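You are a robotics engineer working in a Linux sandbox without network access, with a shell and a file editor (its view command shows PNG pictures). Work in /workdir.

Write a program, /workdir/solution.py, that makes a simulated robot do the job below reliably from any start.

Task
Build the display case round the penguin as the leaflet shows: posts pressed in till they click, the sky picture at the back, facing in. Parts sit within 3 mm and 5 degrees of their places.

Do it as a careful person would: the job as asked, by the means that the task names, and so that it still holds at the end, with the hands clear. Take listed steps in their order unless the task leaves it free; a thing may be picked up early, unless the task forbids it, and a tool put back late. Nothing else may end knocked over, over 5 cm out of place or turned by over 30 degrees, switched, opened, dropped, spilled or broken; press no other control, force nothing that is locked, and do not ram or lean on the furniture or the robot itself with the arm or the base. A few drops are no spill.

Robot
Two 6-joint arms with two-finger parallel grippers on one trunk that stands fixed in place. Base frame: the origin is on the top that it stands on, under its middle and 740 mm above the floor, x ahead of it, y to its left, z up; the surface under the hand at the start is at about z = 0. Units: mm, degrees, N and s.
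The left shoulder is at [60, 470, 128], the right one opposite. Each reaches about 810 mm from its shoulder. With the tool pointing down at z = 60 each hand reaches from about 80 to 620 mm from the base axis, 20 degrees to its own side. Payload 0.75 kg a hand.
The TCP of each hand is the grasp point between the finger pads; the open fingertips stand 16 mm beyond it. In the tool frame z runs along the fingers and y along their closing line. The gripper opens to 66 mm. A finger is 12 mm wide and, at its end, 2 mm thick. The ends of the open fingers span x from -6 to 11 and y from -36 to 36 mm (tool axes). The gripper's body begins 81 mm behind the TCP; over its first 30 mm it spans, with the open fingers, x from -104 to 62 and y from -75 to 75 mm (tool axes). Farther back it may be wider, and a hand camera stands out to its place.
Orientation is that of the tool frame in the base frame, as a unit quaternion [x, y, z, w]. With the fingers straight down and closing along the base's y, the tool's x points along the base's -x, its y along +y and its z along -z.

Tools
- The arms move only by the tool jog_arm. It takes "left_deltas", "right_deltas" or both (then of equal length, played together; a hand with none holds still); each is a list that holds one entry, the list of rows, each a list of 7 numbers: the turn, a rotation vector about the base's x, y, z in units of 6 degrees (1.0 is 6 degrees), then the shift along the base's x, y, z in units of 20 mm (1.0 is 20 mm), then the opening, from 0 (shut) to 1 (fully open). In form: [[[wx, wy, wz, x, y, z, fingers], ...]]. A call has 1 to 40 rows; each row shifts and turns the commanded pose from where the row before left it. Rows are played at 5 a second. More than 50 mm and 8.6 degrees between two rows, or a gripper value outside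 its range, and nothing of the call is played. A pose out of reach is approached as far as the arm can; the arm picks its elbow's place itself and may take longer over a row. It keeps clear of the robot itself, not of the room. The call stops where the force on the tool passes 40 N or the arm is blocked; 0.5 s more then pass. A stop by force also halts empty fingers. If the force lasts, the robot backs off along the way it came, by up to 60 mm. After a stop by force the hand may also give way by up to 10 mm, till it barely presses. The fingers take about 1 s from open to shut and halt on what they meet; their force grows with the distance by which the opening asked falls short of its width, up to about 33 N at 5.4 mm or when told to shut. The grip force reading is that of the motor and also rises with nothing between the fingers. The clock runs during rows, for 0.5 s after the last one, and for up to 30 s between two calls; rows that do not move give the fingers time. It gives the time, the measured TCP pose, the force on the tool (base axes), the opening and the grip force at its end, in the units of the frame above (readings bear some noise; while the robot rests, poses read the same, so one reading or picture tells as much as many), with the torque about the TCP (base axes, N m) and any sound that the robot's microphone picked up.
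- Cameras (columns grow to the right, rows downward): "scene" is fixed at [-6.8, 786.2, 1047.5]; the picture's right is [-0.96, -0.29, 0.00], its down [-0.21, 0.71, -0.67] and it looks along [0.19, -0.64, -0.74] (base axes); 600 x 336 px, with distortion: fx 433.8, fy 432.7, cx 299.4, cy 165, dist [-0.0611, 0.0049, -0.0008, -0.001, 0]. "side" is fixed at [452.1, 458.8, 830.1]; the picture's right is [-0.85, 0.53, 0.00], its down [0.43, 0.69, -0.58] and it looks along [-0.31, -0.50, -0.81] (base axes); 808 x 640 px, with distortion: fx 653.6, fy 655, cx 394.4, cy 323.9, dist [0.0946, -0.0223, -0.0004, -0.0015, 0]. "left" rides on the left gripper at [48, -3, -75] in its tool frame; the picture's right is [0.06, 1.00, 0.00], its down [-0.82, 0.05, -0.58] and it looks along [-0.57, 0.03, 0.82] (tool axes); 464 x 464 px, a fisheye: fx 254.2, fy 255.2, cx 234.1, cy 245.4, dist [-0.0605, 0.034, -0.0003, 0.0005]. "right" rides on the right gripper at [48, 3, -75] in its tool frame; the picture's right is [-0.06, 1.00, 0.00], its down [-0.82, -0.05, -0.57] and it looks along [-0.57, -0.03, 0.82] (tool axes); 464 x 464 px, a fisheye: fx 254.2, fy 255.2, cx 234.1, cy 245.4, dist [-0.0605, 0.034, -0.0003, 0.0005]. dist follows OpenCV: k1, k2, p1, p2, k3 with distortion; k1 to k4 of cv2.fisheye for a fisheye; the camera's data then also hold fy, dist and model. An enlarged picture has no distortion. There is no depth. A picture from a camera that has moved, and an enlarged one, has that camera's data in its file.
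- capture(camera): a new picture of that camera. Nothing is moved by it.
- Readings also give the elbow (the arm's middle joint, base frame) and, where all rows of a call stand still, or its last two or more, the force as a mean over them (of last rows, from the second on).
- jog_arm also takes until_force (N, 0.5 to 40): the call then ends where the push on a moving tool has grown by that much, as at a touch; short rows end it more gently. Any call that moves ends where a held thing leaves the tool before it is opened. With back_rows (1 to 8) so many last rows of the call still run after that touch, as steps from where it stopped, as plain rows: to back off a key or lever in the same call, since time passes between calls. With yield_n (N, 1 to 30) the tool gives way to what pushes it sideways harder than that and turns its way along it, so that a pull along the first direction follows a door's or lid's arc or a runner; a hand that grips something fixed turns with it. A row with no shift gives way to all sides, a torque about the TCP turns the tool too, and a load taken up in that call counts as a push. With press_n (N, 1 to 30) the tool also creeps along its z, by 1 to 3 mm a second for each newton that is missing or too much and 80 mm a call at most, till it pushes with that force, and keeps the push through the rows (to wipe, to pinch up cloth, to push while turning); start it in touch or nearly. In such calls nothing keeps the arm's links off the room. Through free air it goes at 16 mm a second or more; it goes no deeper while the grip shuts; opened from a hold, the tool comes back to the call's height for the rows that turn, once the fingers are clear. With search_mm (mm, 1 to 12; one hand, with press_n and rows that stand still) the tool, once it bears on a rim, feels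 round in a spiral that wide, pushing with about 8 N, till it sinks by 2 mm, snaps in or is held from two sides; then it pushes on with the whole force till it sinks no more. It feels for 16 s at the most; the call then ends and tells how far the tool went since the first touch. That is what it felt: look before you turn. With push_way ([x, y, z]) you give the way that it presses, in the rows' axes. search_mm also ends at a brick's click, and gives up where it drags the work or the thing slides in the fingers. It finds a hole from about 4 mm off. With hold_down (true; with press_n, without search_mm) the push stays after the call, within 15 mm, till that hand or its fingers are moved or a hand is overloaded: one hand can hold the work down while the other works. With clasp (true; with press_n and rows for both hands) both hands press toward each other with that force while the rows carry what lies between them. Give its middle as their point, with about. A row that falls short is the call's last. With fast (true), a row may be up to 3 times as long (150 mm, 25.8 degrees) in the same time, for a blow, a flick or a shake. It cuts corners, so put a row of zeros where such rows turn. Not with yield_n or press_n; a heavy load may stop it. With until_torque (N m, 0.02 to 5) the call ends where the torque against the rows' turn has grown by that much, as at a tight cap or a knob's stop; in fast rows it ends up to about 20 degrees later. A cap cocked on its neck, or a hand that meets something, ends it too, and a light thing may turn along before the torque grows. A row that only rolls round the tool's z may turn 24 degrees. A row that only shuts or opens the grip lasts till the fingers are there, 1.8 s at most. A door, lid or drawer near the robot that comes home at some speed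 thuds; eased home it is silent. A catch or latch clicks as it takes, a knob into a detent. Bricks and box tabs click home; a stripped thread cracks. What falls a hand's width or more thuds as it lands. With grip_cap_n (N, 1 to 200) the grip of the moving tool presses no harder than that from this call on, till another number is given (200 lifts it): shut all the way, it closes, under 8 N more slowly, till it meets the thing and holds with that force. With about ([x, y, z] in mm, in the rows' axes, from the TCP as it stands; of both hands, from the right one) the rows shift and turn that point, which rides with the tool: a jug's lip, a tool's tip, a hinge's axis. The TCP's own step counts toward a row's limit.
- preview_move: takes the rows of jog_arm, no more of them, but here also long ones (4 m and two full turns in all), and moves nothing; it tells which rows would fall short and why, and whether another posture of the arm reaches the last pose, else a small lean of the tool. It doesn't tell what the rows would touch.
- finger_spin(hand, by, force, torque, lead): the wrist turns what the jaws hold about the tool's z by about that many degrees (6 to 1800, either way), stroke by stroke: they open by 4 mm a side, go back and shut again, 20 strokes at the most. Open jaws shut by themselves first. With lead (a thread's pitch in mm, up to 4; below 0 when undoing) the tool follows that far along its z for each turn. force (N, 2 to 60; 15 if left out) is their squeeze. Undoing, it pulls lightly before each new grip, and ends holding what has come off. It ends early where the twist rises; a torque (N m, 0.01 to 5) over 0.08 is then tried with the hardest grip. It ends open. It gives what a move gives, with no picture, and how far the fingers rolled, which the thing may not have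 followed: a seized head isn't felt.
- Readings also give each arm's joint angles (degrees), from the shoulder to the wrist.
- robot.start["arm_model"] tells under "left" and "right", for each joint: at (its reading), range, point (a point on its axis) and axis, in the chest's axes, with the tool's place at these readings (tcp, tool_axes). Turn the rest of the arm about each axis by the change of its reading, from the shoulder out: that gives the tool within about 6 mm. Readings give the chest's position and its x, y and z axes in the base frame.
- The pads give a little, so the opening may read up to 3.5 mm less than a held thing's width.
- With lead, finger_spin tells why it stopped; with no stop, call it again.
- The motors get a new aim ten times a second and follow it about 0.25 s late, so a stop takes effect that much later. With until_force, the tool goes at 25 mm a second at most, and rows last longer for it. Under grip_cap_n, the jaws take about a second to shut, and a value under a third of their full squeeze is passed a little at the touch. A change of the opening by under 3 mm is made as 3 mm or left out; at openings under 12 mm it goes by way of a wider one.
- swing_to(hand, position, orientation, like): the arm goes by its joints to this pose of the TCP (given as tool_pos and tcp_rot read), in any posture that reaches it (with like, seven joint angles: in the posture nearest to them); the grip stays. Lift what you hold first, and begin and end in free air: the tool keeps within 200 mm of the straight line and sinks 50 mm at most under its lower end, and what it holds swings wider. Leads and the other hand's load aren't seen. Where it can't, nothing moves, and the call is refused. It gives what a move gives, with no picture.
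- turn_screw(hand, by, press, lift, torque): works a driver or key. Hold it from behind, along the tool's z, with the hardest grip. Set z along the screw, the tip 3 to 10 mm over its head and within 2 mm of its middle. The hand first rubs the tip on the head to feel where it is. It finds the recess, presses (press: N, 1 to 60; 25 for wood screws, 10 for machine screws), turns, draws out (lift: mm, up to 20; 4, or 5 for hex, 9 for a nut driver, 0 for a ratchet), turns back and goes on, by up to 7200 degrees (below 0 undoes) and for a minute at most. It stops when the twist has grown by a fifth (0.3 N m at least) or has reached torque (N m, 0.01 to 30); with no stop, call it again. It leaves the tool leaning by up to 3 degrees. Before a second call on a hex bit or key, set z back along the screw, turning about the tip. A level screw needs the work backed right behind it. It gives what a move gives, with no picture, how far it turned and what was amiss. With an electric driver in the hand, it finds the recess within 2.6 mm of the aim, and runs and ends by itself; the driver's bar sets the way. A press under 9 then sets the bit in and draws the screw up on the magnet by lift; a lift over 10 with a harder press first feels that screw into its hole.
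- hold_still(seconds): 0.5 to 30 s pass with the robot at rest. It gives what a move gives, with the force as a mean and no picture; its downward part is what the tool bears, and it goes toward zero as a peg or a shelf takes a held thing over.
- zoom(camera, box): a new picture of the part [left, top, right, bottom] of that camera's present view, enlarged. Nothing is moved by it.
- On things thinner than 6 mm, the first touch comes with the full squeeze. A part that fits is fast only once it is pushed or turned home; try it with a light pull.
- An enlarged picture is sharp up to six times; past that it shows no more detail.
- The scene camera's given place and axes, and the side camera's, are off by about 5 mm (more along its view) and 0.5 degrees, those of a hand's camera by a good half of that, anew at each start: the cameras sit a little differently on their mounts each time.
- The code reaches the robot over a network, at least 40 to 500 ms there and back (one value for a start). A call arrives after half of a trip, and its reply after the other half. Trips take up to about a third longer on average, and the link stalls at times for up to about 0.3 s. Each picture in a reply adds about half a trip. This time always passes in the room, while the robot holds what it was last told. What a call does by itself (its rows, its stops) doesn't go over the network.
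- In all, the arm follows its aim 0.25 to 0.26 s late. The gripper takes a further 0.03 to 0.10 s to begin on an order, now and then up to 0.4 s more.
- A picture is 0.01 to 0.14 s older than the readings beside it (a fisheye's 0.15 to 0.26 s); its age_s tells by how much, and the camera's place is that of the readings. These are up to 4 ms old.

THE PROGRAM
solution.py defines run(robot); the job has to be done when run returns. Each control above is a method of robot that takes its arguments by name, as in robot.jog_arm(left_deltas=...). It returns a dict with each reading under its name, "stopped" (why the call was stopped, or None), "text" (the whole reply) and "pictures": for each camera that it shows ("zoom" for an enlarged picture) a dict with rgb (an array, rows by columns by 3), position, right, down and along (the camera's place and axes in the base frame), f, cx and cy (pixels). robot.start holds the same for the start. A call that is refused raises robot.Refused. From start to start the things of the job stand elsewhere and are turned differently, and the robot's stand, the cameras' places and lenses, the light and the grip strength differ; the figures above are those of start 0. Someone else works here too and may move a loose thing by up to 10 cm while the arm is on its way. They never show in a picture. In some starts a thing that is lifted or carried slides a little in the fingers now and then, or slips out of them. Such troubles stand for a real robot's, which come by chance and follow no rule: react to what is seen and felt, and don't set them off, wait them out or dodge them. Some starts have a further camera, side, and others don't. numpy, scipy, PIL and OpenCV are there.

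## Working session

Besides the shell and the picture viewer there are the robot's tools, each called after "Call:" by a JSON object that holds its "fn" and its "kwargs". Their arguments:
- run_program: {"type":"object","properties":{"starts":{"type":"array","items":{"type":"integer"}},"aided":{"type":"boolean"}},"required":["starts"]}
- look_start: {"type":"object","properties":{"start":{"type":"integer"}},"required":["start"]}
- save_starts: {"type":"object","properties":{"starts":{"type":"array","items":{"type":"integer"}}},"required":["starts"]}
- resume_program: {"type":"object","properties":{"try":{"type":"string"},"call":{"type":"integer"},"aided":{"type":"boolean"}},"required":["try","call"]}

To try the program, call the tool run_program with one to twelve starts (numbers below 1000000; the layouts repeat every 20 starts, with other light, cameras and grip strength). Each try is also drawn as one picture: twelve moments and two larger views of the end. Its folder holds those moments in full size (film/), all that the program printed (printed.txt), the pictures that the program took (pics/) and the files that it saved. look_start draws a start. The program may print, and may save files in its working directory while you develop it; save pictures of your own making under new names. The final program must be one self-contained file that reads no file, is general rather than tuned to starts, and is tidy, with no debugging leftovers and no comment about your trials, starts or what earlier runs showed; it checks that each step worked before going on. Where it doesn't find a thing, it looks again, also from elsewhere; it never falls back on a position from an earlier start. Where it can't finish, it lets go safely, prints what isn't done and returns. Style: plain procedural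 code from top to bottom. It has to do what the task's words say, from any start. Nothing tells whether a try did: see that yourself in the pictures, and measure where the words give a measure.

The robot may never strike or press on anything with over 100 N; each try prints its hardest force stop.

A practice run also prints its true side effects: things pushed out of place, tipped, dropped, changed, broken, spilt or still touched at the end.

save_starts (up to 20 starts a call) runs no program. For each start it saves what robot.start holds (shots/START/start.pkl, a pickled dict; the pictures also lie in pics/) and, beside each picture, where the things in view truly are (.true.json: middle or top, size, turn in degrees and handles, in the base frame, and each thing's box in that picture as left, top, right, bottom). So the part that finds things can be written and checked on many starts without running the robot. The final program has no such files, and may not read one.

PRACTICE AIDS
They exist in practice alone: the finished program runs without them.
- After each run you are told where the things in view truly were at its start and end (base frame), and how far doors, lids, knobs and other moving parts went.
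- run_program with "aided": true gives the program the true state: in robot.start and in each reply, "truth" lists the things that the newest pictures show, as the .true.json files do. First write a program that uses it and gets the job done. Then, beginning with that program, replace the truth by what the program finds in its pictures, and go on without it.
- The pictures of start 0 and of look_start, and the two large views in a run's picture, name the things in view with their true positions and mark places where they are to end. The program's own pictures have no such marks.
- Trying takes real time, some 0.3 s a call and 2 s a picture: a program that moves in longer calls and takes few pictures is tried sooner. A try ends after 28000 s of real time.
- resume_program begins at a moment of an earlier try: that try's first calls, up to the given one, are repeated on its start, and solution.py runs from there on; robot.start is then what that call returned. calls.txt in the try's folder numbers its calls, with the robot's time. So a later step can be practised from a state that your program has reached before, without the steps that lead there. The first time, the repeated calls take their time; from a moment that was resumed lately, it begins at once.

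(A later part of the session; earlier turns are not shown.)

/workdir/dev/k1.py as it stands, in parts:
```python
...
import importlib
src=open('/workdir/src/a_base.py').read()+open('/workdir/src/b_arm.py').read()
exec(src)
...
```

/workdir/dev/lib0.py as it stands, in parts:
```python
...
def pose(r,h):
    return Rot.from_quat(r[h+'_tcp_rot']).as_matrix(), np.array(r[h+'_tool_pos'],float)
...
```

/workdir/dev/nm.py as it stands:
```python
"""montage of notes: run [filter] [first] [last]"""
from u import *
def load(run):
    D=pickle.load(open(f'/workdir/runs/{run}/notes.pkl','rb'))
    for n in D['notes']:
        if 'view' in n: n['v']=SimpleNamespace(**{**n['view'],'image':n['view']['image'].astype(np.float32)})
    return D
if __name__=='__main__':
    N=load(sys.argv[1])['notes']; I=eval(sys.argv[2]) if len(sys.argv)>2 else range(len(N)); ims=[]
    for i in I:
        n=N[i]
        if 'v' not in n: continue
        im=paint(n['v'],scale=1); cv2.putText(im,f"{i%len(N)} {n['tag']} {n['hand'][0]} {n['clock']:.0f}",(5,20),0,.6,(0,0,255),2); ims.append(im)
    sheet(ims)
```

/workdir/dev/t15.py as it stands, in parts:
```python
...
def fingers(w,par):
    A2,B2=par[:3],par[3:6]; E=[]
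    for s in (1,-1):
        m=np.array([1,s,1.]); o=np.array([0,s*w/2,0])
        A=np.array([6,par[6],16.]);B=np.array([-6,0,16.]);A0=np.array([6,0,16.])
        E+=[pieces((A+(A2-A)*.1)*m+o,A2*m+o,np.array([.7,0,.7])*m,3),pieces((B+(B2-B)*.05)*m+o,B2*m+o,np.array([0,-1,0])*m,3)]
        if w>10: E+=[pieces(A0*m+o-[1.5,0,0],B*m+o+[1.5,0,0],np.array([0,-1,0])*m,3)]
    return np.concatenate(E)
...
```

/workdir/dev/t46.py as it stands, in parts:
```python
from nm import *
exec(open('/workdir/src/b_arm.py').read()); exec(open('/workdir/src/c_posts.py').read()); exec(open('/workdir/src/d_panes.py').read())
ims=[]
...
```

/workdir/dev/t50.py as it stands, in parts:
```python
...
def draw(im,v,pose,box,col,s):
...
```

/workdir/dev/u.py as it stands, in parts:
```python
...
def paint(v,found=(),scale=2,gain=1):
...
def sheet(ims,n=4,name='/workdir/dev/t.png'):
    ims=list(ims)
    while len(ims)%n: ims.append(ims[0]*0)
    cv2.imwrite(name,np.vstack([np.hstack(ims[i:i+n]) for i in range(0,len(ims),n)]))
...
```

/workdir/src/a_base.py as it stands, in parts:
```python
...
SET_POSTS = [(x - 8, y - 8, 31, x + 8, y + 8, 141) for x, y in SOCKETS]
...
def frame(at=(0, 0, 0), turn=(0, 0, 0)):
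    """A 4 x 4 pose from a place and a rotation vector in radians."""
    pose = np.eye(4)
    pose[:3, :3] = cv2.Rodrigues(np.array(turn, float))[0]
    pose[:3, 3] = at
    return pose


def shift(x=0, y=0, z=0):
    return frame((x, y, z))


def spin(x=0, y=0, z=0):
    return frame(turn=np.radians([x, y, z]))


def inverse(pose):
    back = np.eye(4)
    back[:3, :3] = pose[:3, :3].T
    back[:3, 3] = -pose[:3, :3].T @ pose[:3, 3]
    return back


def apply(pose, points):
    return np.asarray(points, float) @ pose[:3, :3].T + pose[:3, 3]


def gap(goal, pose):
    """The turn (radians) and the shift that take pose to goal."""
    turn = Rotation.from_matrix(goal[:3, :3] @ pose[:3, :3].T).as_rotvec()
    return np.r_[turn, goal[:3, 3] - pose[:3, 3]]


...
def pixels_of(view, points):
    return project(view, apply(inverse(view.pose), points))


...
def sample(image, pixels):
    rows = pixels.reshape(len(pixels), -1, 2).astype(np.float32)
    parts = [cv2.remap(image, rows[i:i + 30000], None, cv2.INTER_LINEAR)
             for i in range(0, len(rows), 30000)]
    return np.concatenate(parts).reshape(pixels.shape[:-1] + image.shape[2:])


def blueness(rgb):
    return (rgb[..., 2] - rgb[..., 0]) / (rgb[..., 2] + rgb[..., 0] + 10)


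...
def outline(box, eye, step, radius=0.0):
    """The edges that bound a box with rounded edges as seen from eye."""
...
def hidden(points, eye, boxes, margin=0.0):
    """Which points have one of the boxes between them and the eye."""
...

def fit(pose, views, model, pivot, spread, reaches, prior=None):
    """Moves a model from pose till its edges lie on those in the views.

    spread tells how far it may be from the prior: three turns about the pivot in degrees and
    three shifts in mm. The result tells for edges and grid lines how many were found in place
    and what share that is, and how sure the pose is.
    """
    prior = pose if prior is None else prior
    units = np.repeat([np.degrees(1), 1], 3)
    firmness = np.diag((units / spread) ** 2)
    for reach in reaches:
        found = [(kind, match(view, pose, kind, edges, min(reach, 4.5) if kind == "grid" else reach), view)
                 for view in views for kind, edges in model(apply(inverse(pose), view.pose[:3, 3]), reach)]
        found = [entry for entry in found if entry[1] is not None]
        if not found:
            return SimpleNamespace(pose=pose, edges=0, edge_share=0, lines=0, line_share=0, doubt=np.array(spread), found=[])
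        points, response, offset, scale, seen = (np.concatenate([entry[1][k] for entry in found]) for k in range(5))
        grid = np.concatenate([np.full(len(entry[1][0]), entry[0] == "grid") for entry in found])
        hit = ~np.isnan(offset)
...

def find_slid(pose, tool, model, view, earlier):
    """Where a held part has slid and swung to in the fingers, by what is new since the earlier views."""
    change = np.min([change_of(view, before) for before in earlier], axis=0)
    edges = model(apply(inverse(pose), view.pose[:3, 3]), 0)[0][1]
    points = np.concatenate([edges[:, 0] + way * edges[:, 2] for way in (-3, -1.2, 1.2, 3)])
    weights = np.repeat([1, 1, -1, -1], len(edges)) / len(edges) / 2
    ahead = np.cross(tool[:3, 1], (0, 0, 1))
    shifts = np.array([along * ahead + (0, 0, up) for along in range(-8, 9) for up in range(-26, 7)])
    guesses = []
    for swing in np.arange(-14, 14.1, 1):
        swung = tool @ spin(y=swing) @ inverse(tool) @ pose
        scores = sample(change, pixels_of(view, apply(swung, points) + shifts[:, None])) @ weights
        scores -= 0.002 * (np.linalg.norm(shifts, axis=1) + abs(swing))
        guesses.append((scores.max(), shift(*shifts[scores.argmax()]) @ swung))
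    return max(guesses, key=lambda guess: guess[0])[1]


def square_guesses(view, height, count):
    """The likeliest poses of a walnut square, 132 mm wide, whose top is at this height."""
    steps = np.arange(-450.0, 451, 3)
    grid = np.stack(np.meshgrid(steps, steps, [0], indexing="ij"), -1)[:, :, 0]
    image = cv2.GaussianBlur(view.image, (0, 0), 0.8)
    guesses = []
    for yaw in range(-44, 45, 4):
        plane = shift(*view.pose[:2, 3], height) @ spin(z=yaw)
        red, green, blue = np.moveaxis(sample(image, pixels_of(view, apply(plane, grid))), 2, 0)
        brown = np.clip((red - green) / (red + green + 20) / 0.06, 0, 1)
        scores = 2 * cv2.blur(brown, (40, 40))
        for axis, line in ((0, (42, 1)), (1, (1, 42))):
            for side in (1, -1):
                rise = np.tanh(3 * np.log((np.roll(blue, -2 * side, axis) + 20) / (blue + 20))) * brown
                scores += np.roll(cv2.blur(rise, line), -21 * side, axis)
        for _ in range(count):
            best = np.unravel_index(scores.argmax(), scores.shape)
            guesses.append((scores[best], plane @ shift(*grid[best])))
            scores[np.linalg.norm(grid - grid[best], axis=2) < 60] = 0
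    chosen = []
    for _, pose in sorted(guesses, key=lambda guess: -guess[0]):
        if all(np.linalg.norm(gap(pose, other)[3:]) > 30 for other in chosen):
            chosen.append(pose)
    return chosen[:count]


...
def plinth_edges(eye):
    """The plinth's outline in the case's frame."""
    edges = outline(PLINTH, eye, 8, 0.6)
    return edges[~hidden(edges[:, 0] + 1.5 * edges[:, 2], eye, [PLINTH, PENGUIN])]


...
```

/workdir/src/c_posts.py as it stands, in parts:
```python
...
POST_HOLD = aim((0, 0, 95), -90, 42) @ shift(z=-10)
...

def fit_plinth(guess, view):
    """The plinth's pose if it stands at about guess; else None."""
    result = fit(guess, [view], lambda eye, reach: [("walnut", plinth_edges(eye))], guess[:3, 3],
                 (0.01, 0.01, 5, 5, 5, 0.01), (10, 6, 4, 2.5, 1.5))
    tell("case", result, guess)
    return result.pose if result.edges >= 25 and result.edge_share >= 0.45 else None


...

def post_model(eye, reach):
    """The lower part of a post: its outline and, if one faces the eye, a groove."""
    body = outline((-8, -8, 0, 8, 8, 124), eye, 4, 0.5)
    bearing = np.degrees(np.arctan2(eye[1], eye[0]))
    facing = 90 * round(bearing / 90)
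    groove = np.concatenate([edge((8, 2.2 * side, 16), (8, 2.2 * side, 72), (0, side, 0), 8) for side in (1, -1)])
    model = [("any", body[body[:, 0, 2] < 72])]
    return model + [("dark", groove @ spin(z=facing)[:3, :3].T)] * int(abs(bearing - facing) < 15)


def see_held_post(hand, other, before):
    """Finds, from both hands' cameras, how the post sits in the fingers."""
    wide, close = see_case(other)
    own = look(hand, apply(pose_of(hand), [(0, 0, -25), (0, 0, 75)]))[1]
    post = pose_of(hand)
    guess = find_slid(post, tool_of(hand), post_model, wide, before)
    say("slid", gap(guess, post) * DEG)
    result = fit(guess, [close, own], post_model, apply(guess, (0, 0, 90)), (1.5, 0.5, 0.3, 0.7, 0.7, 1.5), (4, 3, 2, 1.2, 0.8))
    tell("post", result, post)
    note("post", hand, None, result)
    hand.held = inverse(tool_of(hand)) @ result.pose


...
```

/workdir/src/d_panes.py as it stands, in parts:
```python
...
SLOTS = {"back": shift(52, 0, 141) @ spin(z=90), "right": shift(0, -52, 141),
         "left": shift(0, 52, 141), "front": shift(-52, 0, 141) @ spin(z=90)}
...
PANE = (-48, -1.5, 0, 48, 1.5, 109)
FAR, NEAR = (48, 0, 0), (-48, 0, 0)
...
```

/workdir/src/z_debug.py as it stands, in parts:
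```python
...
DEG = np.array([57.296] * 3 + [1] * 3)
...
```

View /workdir/dev/t.png

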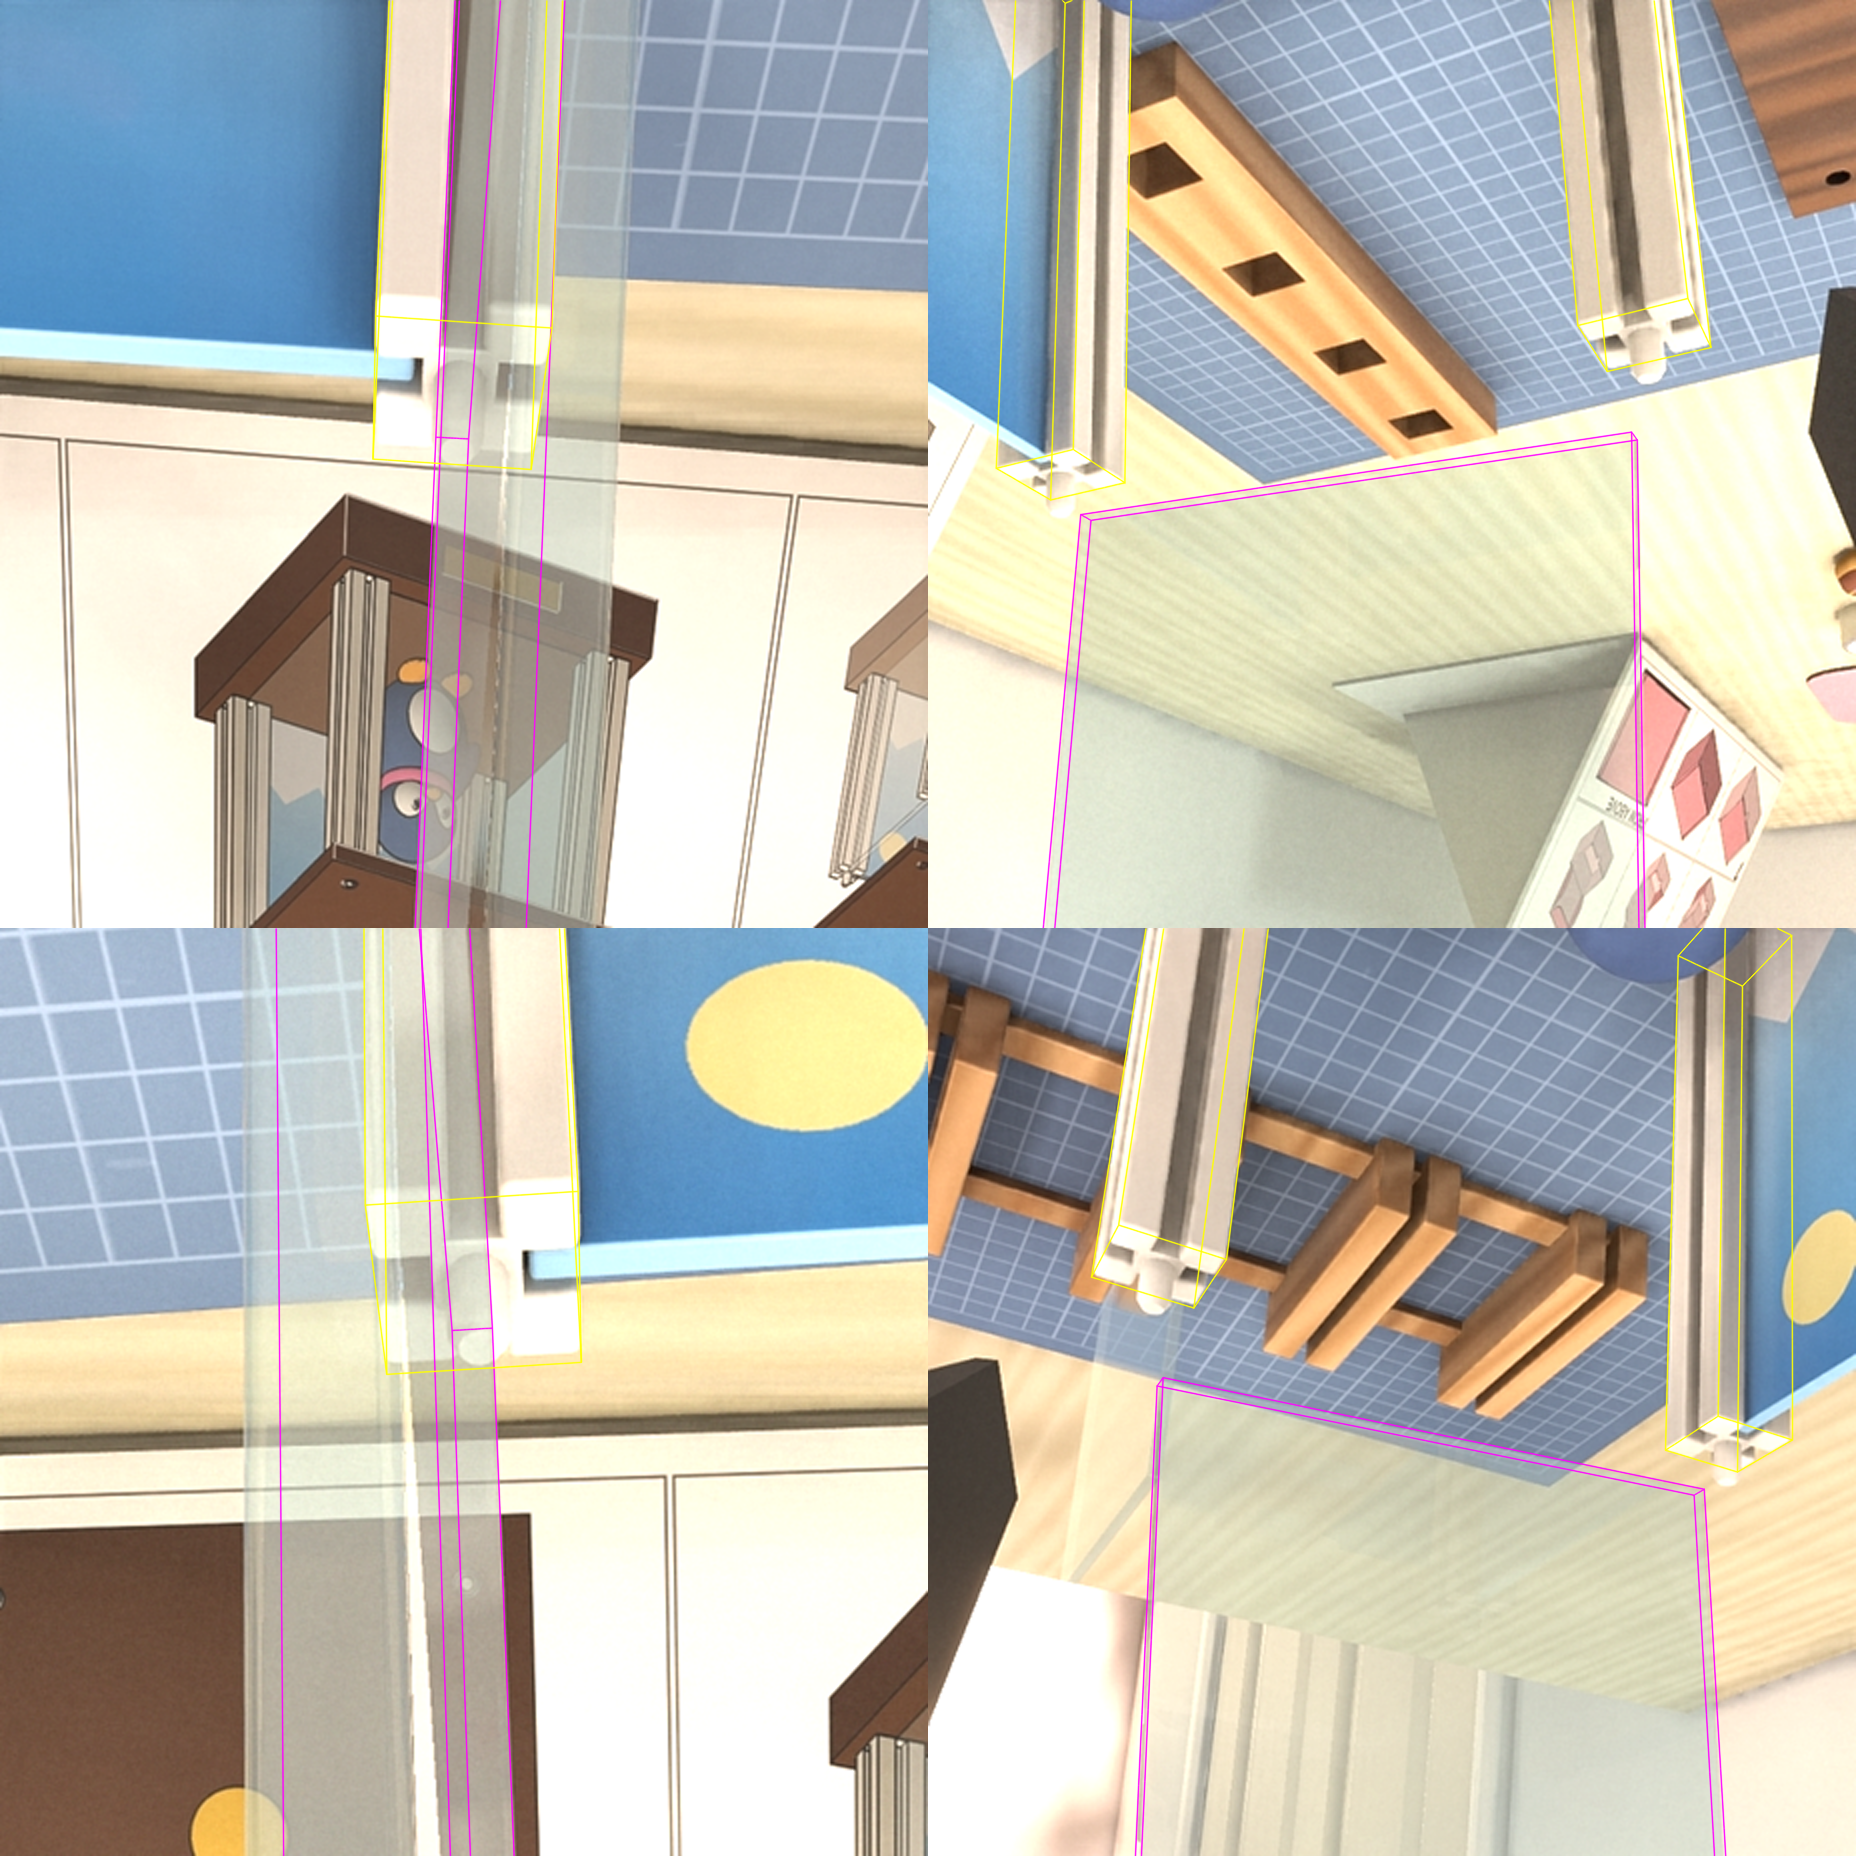

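```bash
cd /workdir/dev; head -c 700 ../shots/1/pics/*right*.true.json; echo; cat > t52.py <<'EOF'
from t50 import *
ims=[]
N=load('025_start100')['notes']
for i in (68,85,127):
    own=N[i-4]['v']; pane=N[i]['result']['pose']; case=N[i]['case']
    print(apply(inverse(pane),own.pose[:3,3]), gap(np.eye(4),N[i]['mount'])[3:])
    s=4
    im=paint(own,scale=s,gain=1.1); raw=im.copy(); draw(im,own,pane,PANE,(255,0,255),s)
    for b in SET_POSTS: draw(im,own,case,b,(0,255,255),s)
    ims+= [raw[0:1000,780:1090],im[0:1000,780:1090]]
sheet(ims,6)
EOF
python3 t52.py
```

```text
{"time_s": 0.0, "things": [{"name": "sky pane", "centre": [420.0, -165.0, 68.0], "size": [96.0, 3.0, 109.0], "yaw": -90.0, "tilt": 0, "foot_top_z": [13.0, 122.0], "box": [83, 190, 188, 244]}, {"name": "clear pane", "centre": [360.0, -165.0, 68.0], "size": [96.0, 3.0, 109.0], "yaw": -90.0, "tilt": 0, "foot_top_z": [13.0, 122.0], "box": [64, 144, 184, 191]}, {"name": "clear pane", "centre": [300.0, -165.0, 68.0], "size": [96.0, 3.0, 109.0], "yaw": -90.0, "tilt": 0, "foot_top_z": [13.0, 122.0], "box": [48, 94, 180, 130]}, {"name": "clear pane", "centre": [240.0, -165.0, 68.0], "size": [96.0, 3.0, 109.0], "yaw": -90.0, "tilt": 0, "foot_top_z": [13.0, 122.0], "box": [28, 19, 183, 88]}, {"name": "
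[-81.2    3.9  118.56] [-44.55  -3.87  73.6 ]
[-91.12  -1.7  105.11] [-48.72   4.31  74.93]
[-81.87   3.14 118.17] [-44.55  -3.87  73.6 ]
```

View /workdir/dev/t.png

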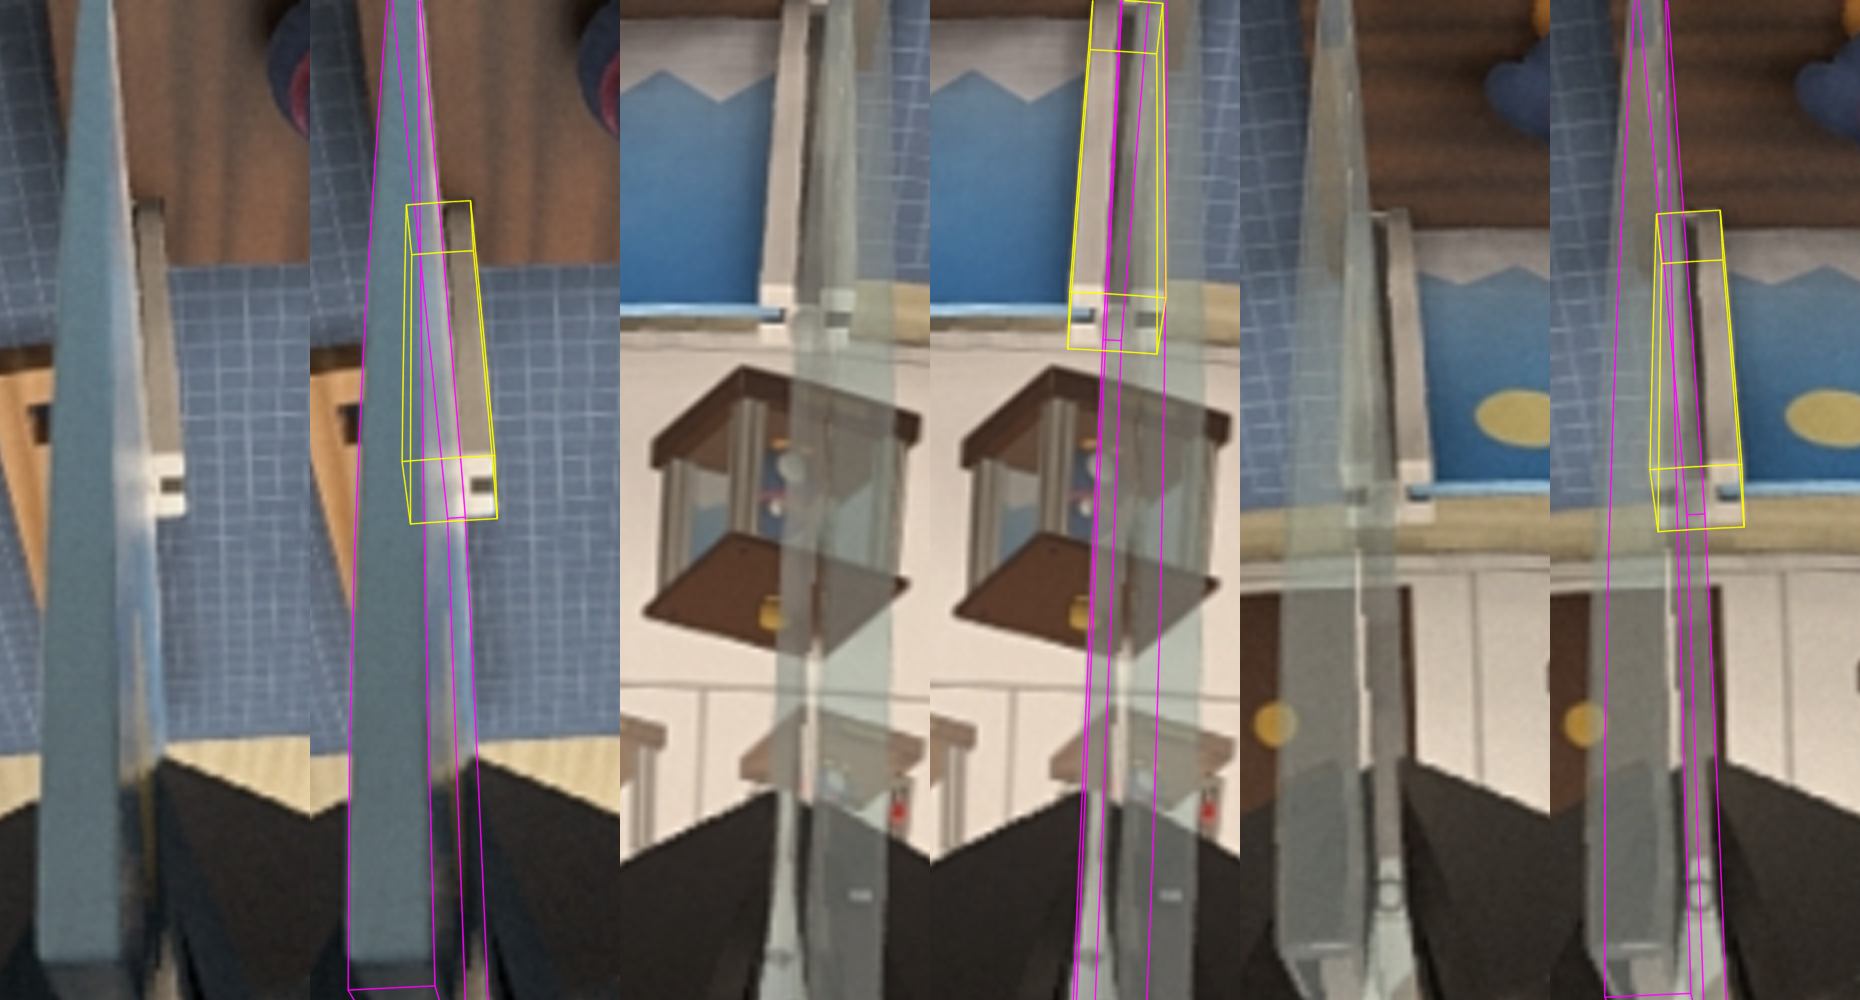

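```bash
cd /workdir/src; python3 - <<'EOF'
s=open('a_base.py').read()
s=s.replace('''    spread tells how far it may be from the prior: three turns about the pivot in degrees and
    three shifts in mm. The result tells for edges and grid lines how many were found in place
    and what share that is, and how sure the pose is.
    """
    prior = pose if prior is None else prior
    units = np.repeat([np.degrees(1), 1], 3)
    firmness = np.diag((units / spread) ** 2)
''','''    spread tells how far it may move, in its own axes: three turns about the pivot in degrees and
    three shifts in mm. The result tells for edges and grid lines how many were found in place
    and what share that is.
    """
    prior, axes = pose, np.kron(np.eye(2), pose[:3, :3])
    units = np.repeat([np.degrees(1), 1], 3)
    firmness = axes @ np.diag((units / spread) ** 2) @ axes.T
''').replace("spread, reaches, prior=None):","spread, reaches):")
open('a_base.py','w').write(s)
EOF
cd ../dev; cat > t53.py <<'EOF'
from t50 import *
def follow(case, views, near, count, screens=(), plinth=True):
    posts = sorted(SET_POSTS, key=lambda box: np.linalg.norm(np.add(box[:2], 8) - near[:2]))[:count]
    def model(eye, reach):
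        edges = np.concatenate([outline(box, eye, 4, 0.5) for box in posts])
        edges = edges[(edges[:, 0, 2] > 80) & (edges[:, 0, 2] < 139)]
        parts=[("any", edges)]+[("walnut", plinth_edges(eye))]*plinth
        return [(k,e[~hidden(e[:, 0] + e[:, 2], eye, [*SET_POSTS, *screens])]) for k,e in parts]
    return fit(case, views, model, apply(case, near), (0.01, 0.01, 1, 2, 2, 0.01), (3, 2, 1.5, 1))
def pane_model(placing, kind):
    def model(eye, reach):
        edges = outline(PANE, eye, 4, 0.3)
        x, _, z = edges[:, 0].T
        edges = edges[z < np.where((abs(eye[1]) < 15) & (x < 0), 100, 70)]
        return [(kind, edges[~hidden(apply(placing, edges[:, 0]), apply(placing, eye), SET_POSTS, 1)])]
    return model
if __name__=='__main__':
  for run in sys.argv[1:]:
    N=load(run)['notes']
    for i,n in enumerate(N):
        if n['tag']!='pane': continue
        ow,oc,w,c=[N[k]['v'] for k in range(i-4,i)]
        case=n['case']; old=n['result']['pose']; tool=n['pose']
        side=min(SLOTS,key=lambda k:np.linalg.norm((case@SLOTS[k])[:2,3]-old[:2,3])); slot=SLOTS[side]
        r=follow(case,[ow,oc,w,c],slot[:3,3],2)
        dc=gap(inverse(case@slot)@r.pose@slot,np.eye(4))*DEG
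        # clamp
        h=inverse(tool)@old; sg=np.sign(h[1,1]); v=np.cross(h[:3,1],[0,sg,0]); h=frame(turn=v)@h; h[1,3]=0
        g=tool@h
        r2=fit(g,[ow,oc,c],pane_model(inverse(r.pose)@g,'any' if side=='back' else 'tinted'),tool[:3,3],(0.7,1.5,0.7,1.5,0.4,1.5),(2,1.5,1,.8))
        a=inverse(case@slot)@old; b=inverse(r.pose@slot)@r2.pose
        print(i,side[:2],'case',dc[2:5],r.edges,round(r.edge_share,2),'| clamp',(gap(inverse(g)@r2.pose,np.eye(4))*DEG)[[0,2]],apply(inverse(r2.pose),tool[:3,3])[1].round(2),r2.edges,round(r2.edge_share,2),'far',(apply(b,FAR)-apply(a,FAR)).round(1),'near',(apply(b,NEAR)-apply(a,NEAR)).round(1))
EOF
python3 t53.py 025_start100 023_start15 | sed 's/  */ /g'
```

```text
63 ba case [-0.01 -0.02 0.01] 180 0.78 | clamp [0.01 0.05] -0.12 122 0.95 far [ 0. -0. 0.] near [0. 0.1 0. ]
68 ba case [ 0.01 -0.05 0. ] 176 0.79 | clamp [0.03 0.02] 0.01 130 0.94 far [0.1 0. 0. ] near [0.1 0.1 0. ]
80 le case [ 0.34 -0.05 -0.23] 169 0.78 | clamp [-0.13 -0.07] -0.31 106 0.91 far [-0.2 -0.2 0.1] near [-0.2 0.9 -0.1]
85 le case [ 0.41 -0.04 -0.27] 172 0.8 | clamp [-0.1 -0.02] -0.27 117 0.86 far [ 0.5 0.1 -0.2] near [ 0.4 3.2 -1.1]
92 le case [ 0.37 -0.05 -0.3 ] 171 0.77 | clamp [-0.23 -0.1 ] -0.4 114 0.92 far [ 0.7 0.3 -0.2] near [ 0.7 3.9 -1.1]
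97 le case [ 0.28 -0.04 -0.23] 169 0.79 | clamp [-0.11 -0.02] -0.35 118 0.87 far [-0. -0.3 -0.2] near [0.1 6.3 2.6]
104 le case [ 0.43 -0.08 -0.3 ] 178 0.78 | clamp [-0.14 -0.04] -0.33 116 0.95 far [ 0.6 0.1 -0.2] near [ 0.7 3.7 -0.9]
109 le case [ 0.33 -0.05 -0.23] 172 0.8 | clamp [-0.1 0. ] -0.28 126 0.93 far [-0.8 -1.2 0.3] near [-0.5 4.6 4.4]
122 ri case [-0.23 -0.09 0.18] 166 0.71 | clamp [ 0.23 -0.1 ] 0.42 126 0.94 far [0.2 0.1 0. ] near [ 0.1 -0.7 -0.1]
127 ri case [-0.27 -0.1 0.21] 168 0.7 | clamp [ 0.21 -0.03] 0.28 132 0.92 far [ 0.3 0. -0.1] near [ 0.3 -1. -0.2]
134 ri case [-0.22 -0.08 0.14] 167 0.7 | clamp [0.14 0.22] 0.07 112 0.84 far [0.2 0.5 0.2] near [ 0.1 -2.1 -0.7]
139 ri case [-0.22 -0.08 0.16] 167 0.71 | clamp [0.05 0.09] 0.06 116 0.81 far [ 0.7 -0.6 -0.3] near [ 0.7 -3.3 -1.5]
146 ri case [-0.27 -0.11 0.26] 166 0.7 | clamp [0.18 0.08] 0.22 110 0.83 far [ 0.8 -0.5 -0.3] near [ 0.7 -3.9 -1.4]
151 ri case [-0.23 -0.08 0.16] 163 0.69 | clamp [ 0.15 -0.07] 0.22 117 0.83 far [ 0.9 -0.8 -0.5] near [ 0.9 -4.2 -1.9]
158 ri case [-0.21 -0.07 0.11] 165 0.7 | clamp [0.29 0.06] 0.28 108 0.82 far [ 0.6 -0.4 -0.2] near [ 0.5 -4.1 -1.5]
163 ri case [-0.21 -0.1 0.19] 165 0.73 | clamp [ 0.33 -0.18] 0.43 124 0.89 far [ 1.3 -1.5 -1. ] near [ 1.3 -5.3 -2.4]
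8 le case [ 0.46 -0.07 -0.35] 168 0.81 | clamp [-0.13 -0.19] -0.46 114 0.93 far [ 0.1 -0.2 0.1] near [ 0.1 1. -0.1]
13 le case [ 0.42 -0.08 -0.35] 173 0.78 | clamp [-0.03 -0.11] -0.29 112 0.88 far [ 0.2 -0.1 -0. ] near [ 0.2 1.2 -0.2]
23 ri case [-0.27 -0.06 0.12] 182 0.78 | clamp [-0.15 -0.02] -0.38 117 0.89 far [0.1 0.1 0. ] near [ 0. -0.9 -0.3]
28 ri case [-0.11 -0.03 -0.01] 181 0.76 | clamp [-0.22 -0.17] -0.42 114 0.83 far [ 0.5 -0.1 -0.2] near [ 0.4 -2.3 -1.2]
38 fr case [-0.01 0.04 0.01] 172 0.74 | clamp [-0.15 -0.08] -0.17 113 0.93 far [-0.1 -0.1 0. ] near [-0.1 0.1 -0.1]
43 fr case [-0.01 0.02 0.02] 171 0.77 | clamp [-0.01 -0.08] -0.02 116 0.89 far [-0.1 -0.1 0. ] near [-0.1 0.2 -0.1]
```

```bash
cd /workdir/src; python3 - <<'EOF'
s=open('a_base.py').read()
old=s[s.index('def find_slid'):s.index('def square_guesses')]
new='''def greyness(view):
    """How much each pixel looks like bare metal, from 0 to 1."""
    return np.clip(1.8 - np.abs(blueness(cv2.GaussianBlur(view.image, (0, 0), 0.8)) + 0.03) / 0.06, 0, 1)


def find_slid(pose, tool, model, marked):
    """Where a held part has slid and swung to in the fingers.

    marked pairs views with images that are 1 where the part may be and 0 elsewhere.
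    """
    ahead = np.cross(tool[:3, 1], (0, 0, 1))
    shifts = np.array([along * ahead + (0, 0, up) for along in range(-8, 9) for up in range(-26, 9)])
    outlines = [model(apply(inverse(pose), view.pose[:3, 3]), 0)[0][1] for view, _ in marked]
    guesses = []
    for swing in range(-14, 15):
        swung = tool @ spin(y=swing) @ inverse(tool) @ pose
        scores = -0.002 * (np.linalg.norm(shifts, axis=1) + abs(swing))
        for (view, mark), edges in zip(marked, outlines):
            for way in (-3, -1.2, 1.2, 3):
                points = apply(swung, edges[:, 0] + way * edges[:, 2]) + shifts[:, None]
                scores -= np.sign(way) * sample(mark, pixels_of(view, points)).mean(1) / 2
        guesses.append((scores.max(), shift(*shifts[scores.argmax()]) @ swung))
    return max(guesses, key=lambda guess: guess[0])[1]


'''
s=s.replace(old,new)
open('a_base.py','w').write(s)
EOF
cd ../dev; cat > t54.py <<'EOF'
from t50 import *
src=open('/workdir/src/c_posts.py').read()
exec(src[:src.index('def fit_plinth')]); exec(src[src.index('def post_model'):src.index('def see_held_post')])
ims=[]
for run in sys.argv[1:]:
    N=load(run)['notes']; print(run)
    for i,n in enumerate(N):
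        if n['tag']!='post': continue
        w,c,ow,oc=[N[k]['v'] for k in range(i-4,i)]
        tool=n['pose']; g0=tool@inverse(POST_HOLD); t=time.time()
        g=find_slid(g0,tool,post_model,[(v,greyness(v)) for v in (oc,c)])
        r=fit(g,[c,oc],post_model,apply(g,(0,0,90)),(1.5,0.5,0.4,0.4,1.5,1.5),(3,2,1.2,.8))
        print(i,(gap(inverse(g0)@g,np.eye(4))*DEG)[[0,4,5]].round(1),(gap(inverse(g0)@r.pose,np.eye(4))*DEG).round(1),r.edges,round(r.edge_share,2),round(time.time()-t,1))
        if r.edge_share<.7:
          for v in (c,oc):
            im=paint(v,scale=1); draw(im,v,r.pose,(-8,-8,0,8,8,124),(255,0,255),1); ims.append(im)
if ims: sheet(ims[:12])
EOF
python3 t54.py 025_start100 025_start101 025_start107 025_start108 025_start109 025_start112 | sed 's/  */ /g'
```

```text
025_start100
12 [-2. -0.7 2.5] [ 0.2 -0.8 0.3 1.3 1.1 1.2] 90 0.92 0.2
23 [-5. -3.2 4.5] [-2.8 -0.8 -0.2 1.4 -1.6 2.4] 92 0.82 0.2
29 [-1. -1. 2.2] [-1.6 -0.7 -0.1 1.2 -0.6 1.3] 94 0.84 0.2
40 [0. 2.6 7.1] [ 0.1 -1.1 -0. 1.7 0.9 3.7] 48 0.43 0.2
51 [-1. 2.2 0.2] [ 0.2 0.4 0.2 -0.6 2.4 -0.1] 83 0.9 0.2
025_start101
12 [-0. 0.8 3.1] [ 0.1 -1. 0.1 1.6 1.3 2.1] 94 0.96 0.2
23 [ 2. -0.6 2.6] [-0.6 -0.9 -0.5 1.4 0.1 2.3] 105 0.94 0.2
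34 [2. 3.8 7.8] [ 0.7 -1.2 -0. 1.8 1.7 4.3] 56 0.5 0.2
025_start107
12 [-0. 1. 0.1] [ 0.3 -0.7 0. 1.2 2. -0.4] 91 0.93 0.2
23 [ 2. 0.8 -2.4] [-0.1 -0.2 -0.3 0.3 1. -1.6] 102 0.91 0.2
29 [-1. -2.8 -0.9] [-2.2 -0.8 -0.2 1.2 -2.4 -1.7] 104 0.93 0.2
35 [-3. -7.3 0.5] [-4.1 -0.9 -0. 1.4 -6.1 -1.4] 99 0.88 0.2
41 [ 1. 0.9 -1.2] [ 0.9 -0.1 -0.2 0.2 2.3 -1.2] 104 0.93 0.2
025_start108
12 [-1. 0.1 2.3] [-0.1 -0.9 -0.1 1.5 1.7 1.2] 90 0.92 0.2
23 [-4. -2.2 3. ] [-1.9 -0.7 0.2 1.2 -0.8 1.2] 94 0.84 0.2
29 [-4. -5.1 1.7] [-3.2 -0.7 0.1 1.2 -3.6 1.3] 94 0.84 0.2
35 [-2. -5.6 1.2] [-4. -0.5 -0. 0.9 -5.5 1.8] 95 0.85 0.2
41 [-14. -16.6 5. ] [ -8.3 -0.8 -0.4 1.3 -10.9 2.3] 93 0.83 0.2
025_start109
12 [-0. -0.1 1. ] [ 0. -0.6 -0.1 1. 0.4 1.2] 92 0.94 0.2
23 [ 1. -0.3 1.8] [-0.9 -0.6 -0.2 1. 0.6 1.5] 93 0.83 0.2
34 [-1. -3.3 -8. ] [-1.7 -0. -0.1 0. -1.6 -3.5] 53 0.47 0.2
40 [-4. -7.6 -6.3] [-6.1 -0.2 -0.2 0.3 -8. -5.5] 57 0.51 0.2
46 [-0. 0.2 5. ] [-2.4 0. -0.1 0.1 -4.4 0.6] 55 0.49 0.2
52 [-5. -7.6 -2.9] [-5.5 -0.3 -0.1 0.4 -7.4 -1.7] 60 0.54 0.2
025_start112
12 [-1. -1.8 2.1] [-1. -0.9 -0.4 1.5 -0.8 2.2] 91 0.93 0.2
23 [-1. 1.4 -1.6] [-0.8 -0.1 -0.1 0.2 1.3 -0.2] 97 0.87 0.2
```

```bash
cd /workdir/dev; cat > t55.py <<'EOF'
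from t50 import *
ims=[]
for run in ['025_start100','025_start101','025_start107','025_start108','025_start109','025_start112']:
    N=load(run)['notes']
    n=N[1]; v=n['v']; v.pose=inverse(n['result']['pose'])@v.pose
    ys,zs=np.meshgrid(np.arange(-55,55,.4),np.arange(130,10,-.4))
    P=np.stack([0*ys+93.5,ys-215,zs],-1)
    ims.append(sample(v.image,pixels_of(v,P))[:,:,::-1].astype(np.uint8))
    b=blueness(sample(v.image,pixels_of(v,P))); m=(b<-.1)&(zs>80)&(zs<118)&(abs(ys)<45); print(v.pose[:3,3],ys[m].mean(),zs[m].mean(),np.sqrt(m.sum()*.16/3.14))
sheet(ims,6)
EOF
python3 t55.py
```

```text
[ 22.78 -97.59 309.12] -25.035339805825352 101.7526213592229 7.244589459253093
[-26.27 -89.3  301.7 ] -26.096875000000107 100.80729166666625 6.255698039530316
[ -65.03 -125.38  332.  ] -24.618045112782063 101.67218045112742 2.60328063483257
[-37.31 -61.65 313.49] 2.424773413897077 102.17945619335306 8.213706115564777
[   1.03 -131.64  345.22] -25.212541254125515 101.25478547854743 5.556885898749384
[ -13.7  -106.66  301.14] nan nan 0.0/workdir/dev/t55.py:9: RuntimeWarning: Mean of empty slice.
  b=blueness(sample(v.image,pixels_of(v,P))); m=(b<-.1)&(zs>80)&(zs<118)&(abs(ys)<45); print(v.pose[:3,3],ys[m].mean(),zs[m].mean(),np.sqrt(m.sum()*.16/3.14))
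numpy/_core/_methods.py:144: RuntimeWarning: invalid value encountered in scalar divide
  ret = ret.dtype.type(ret / rcount)
```

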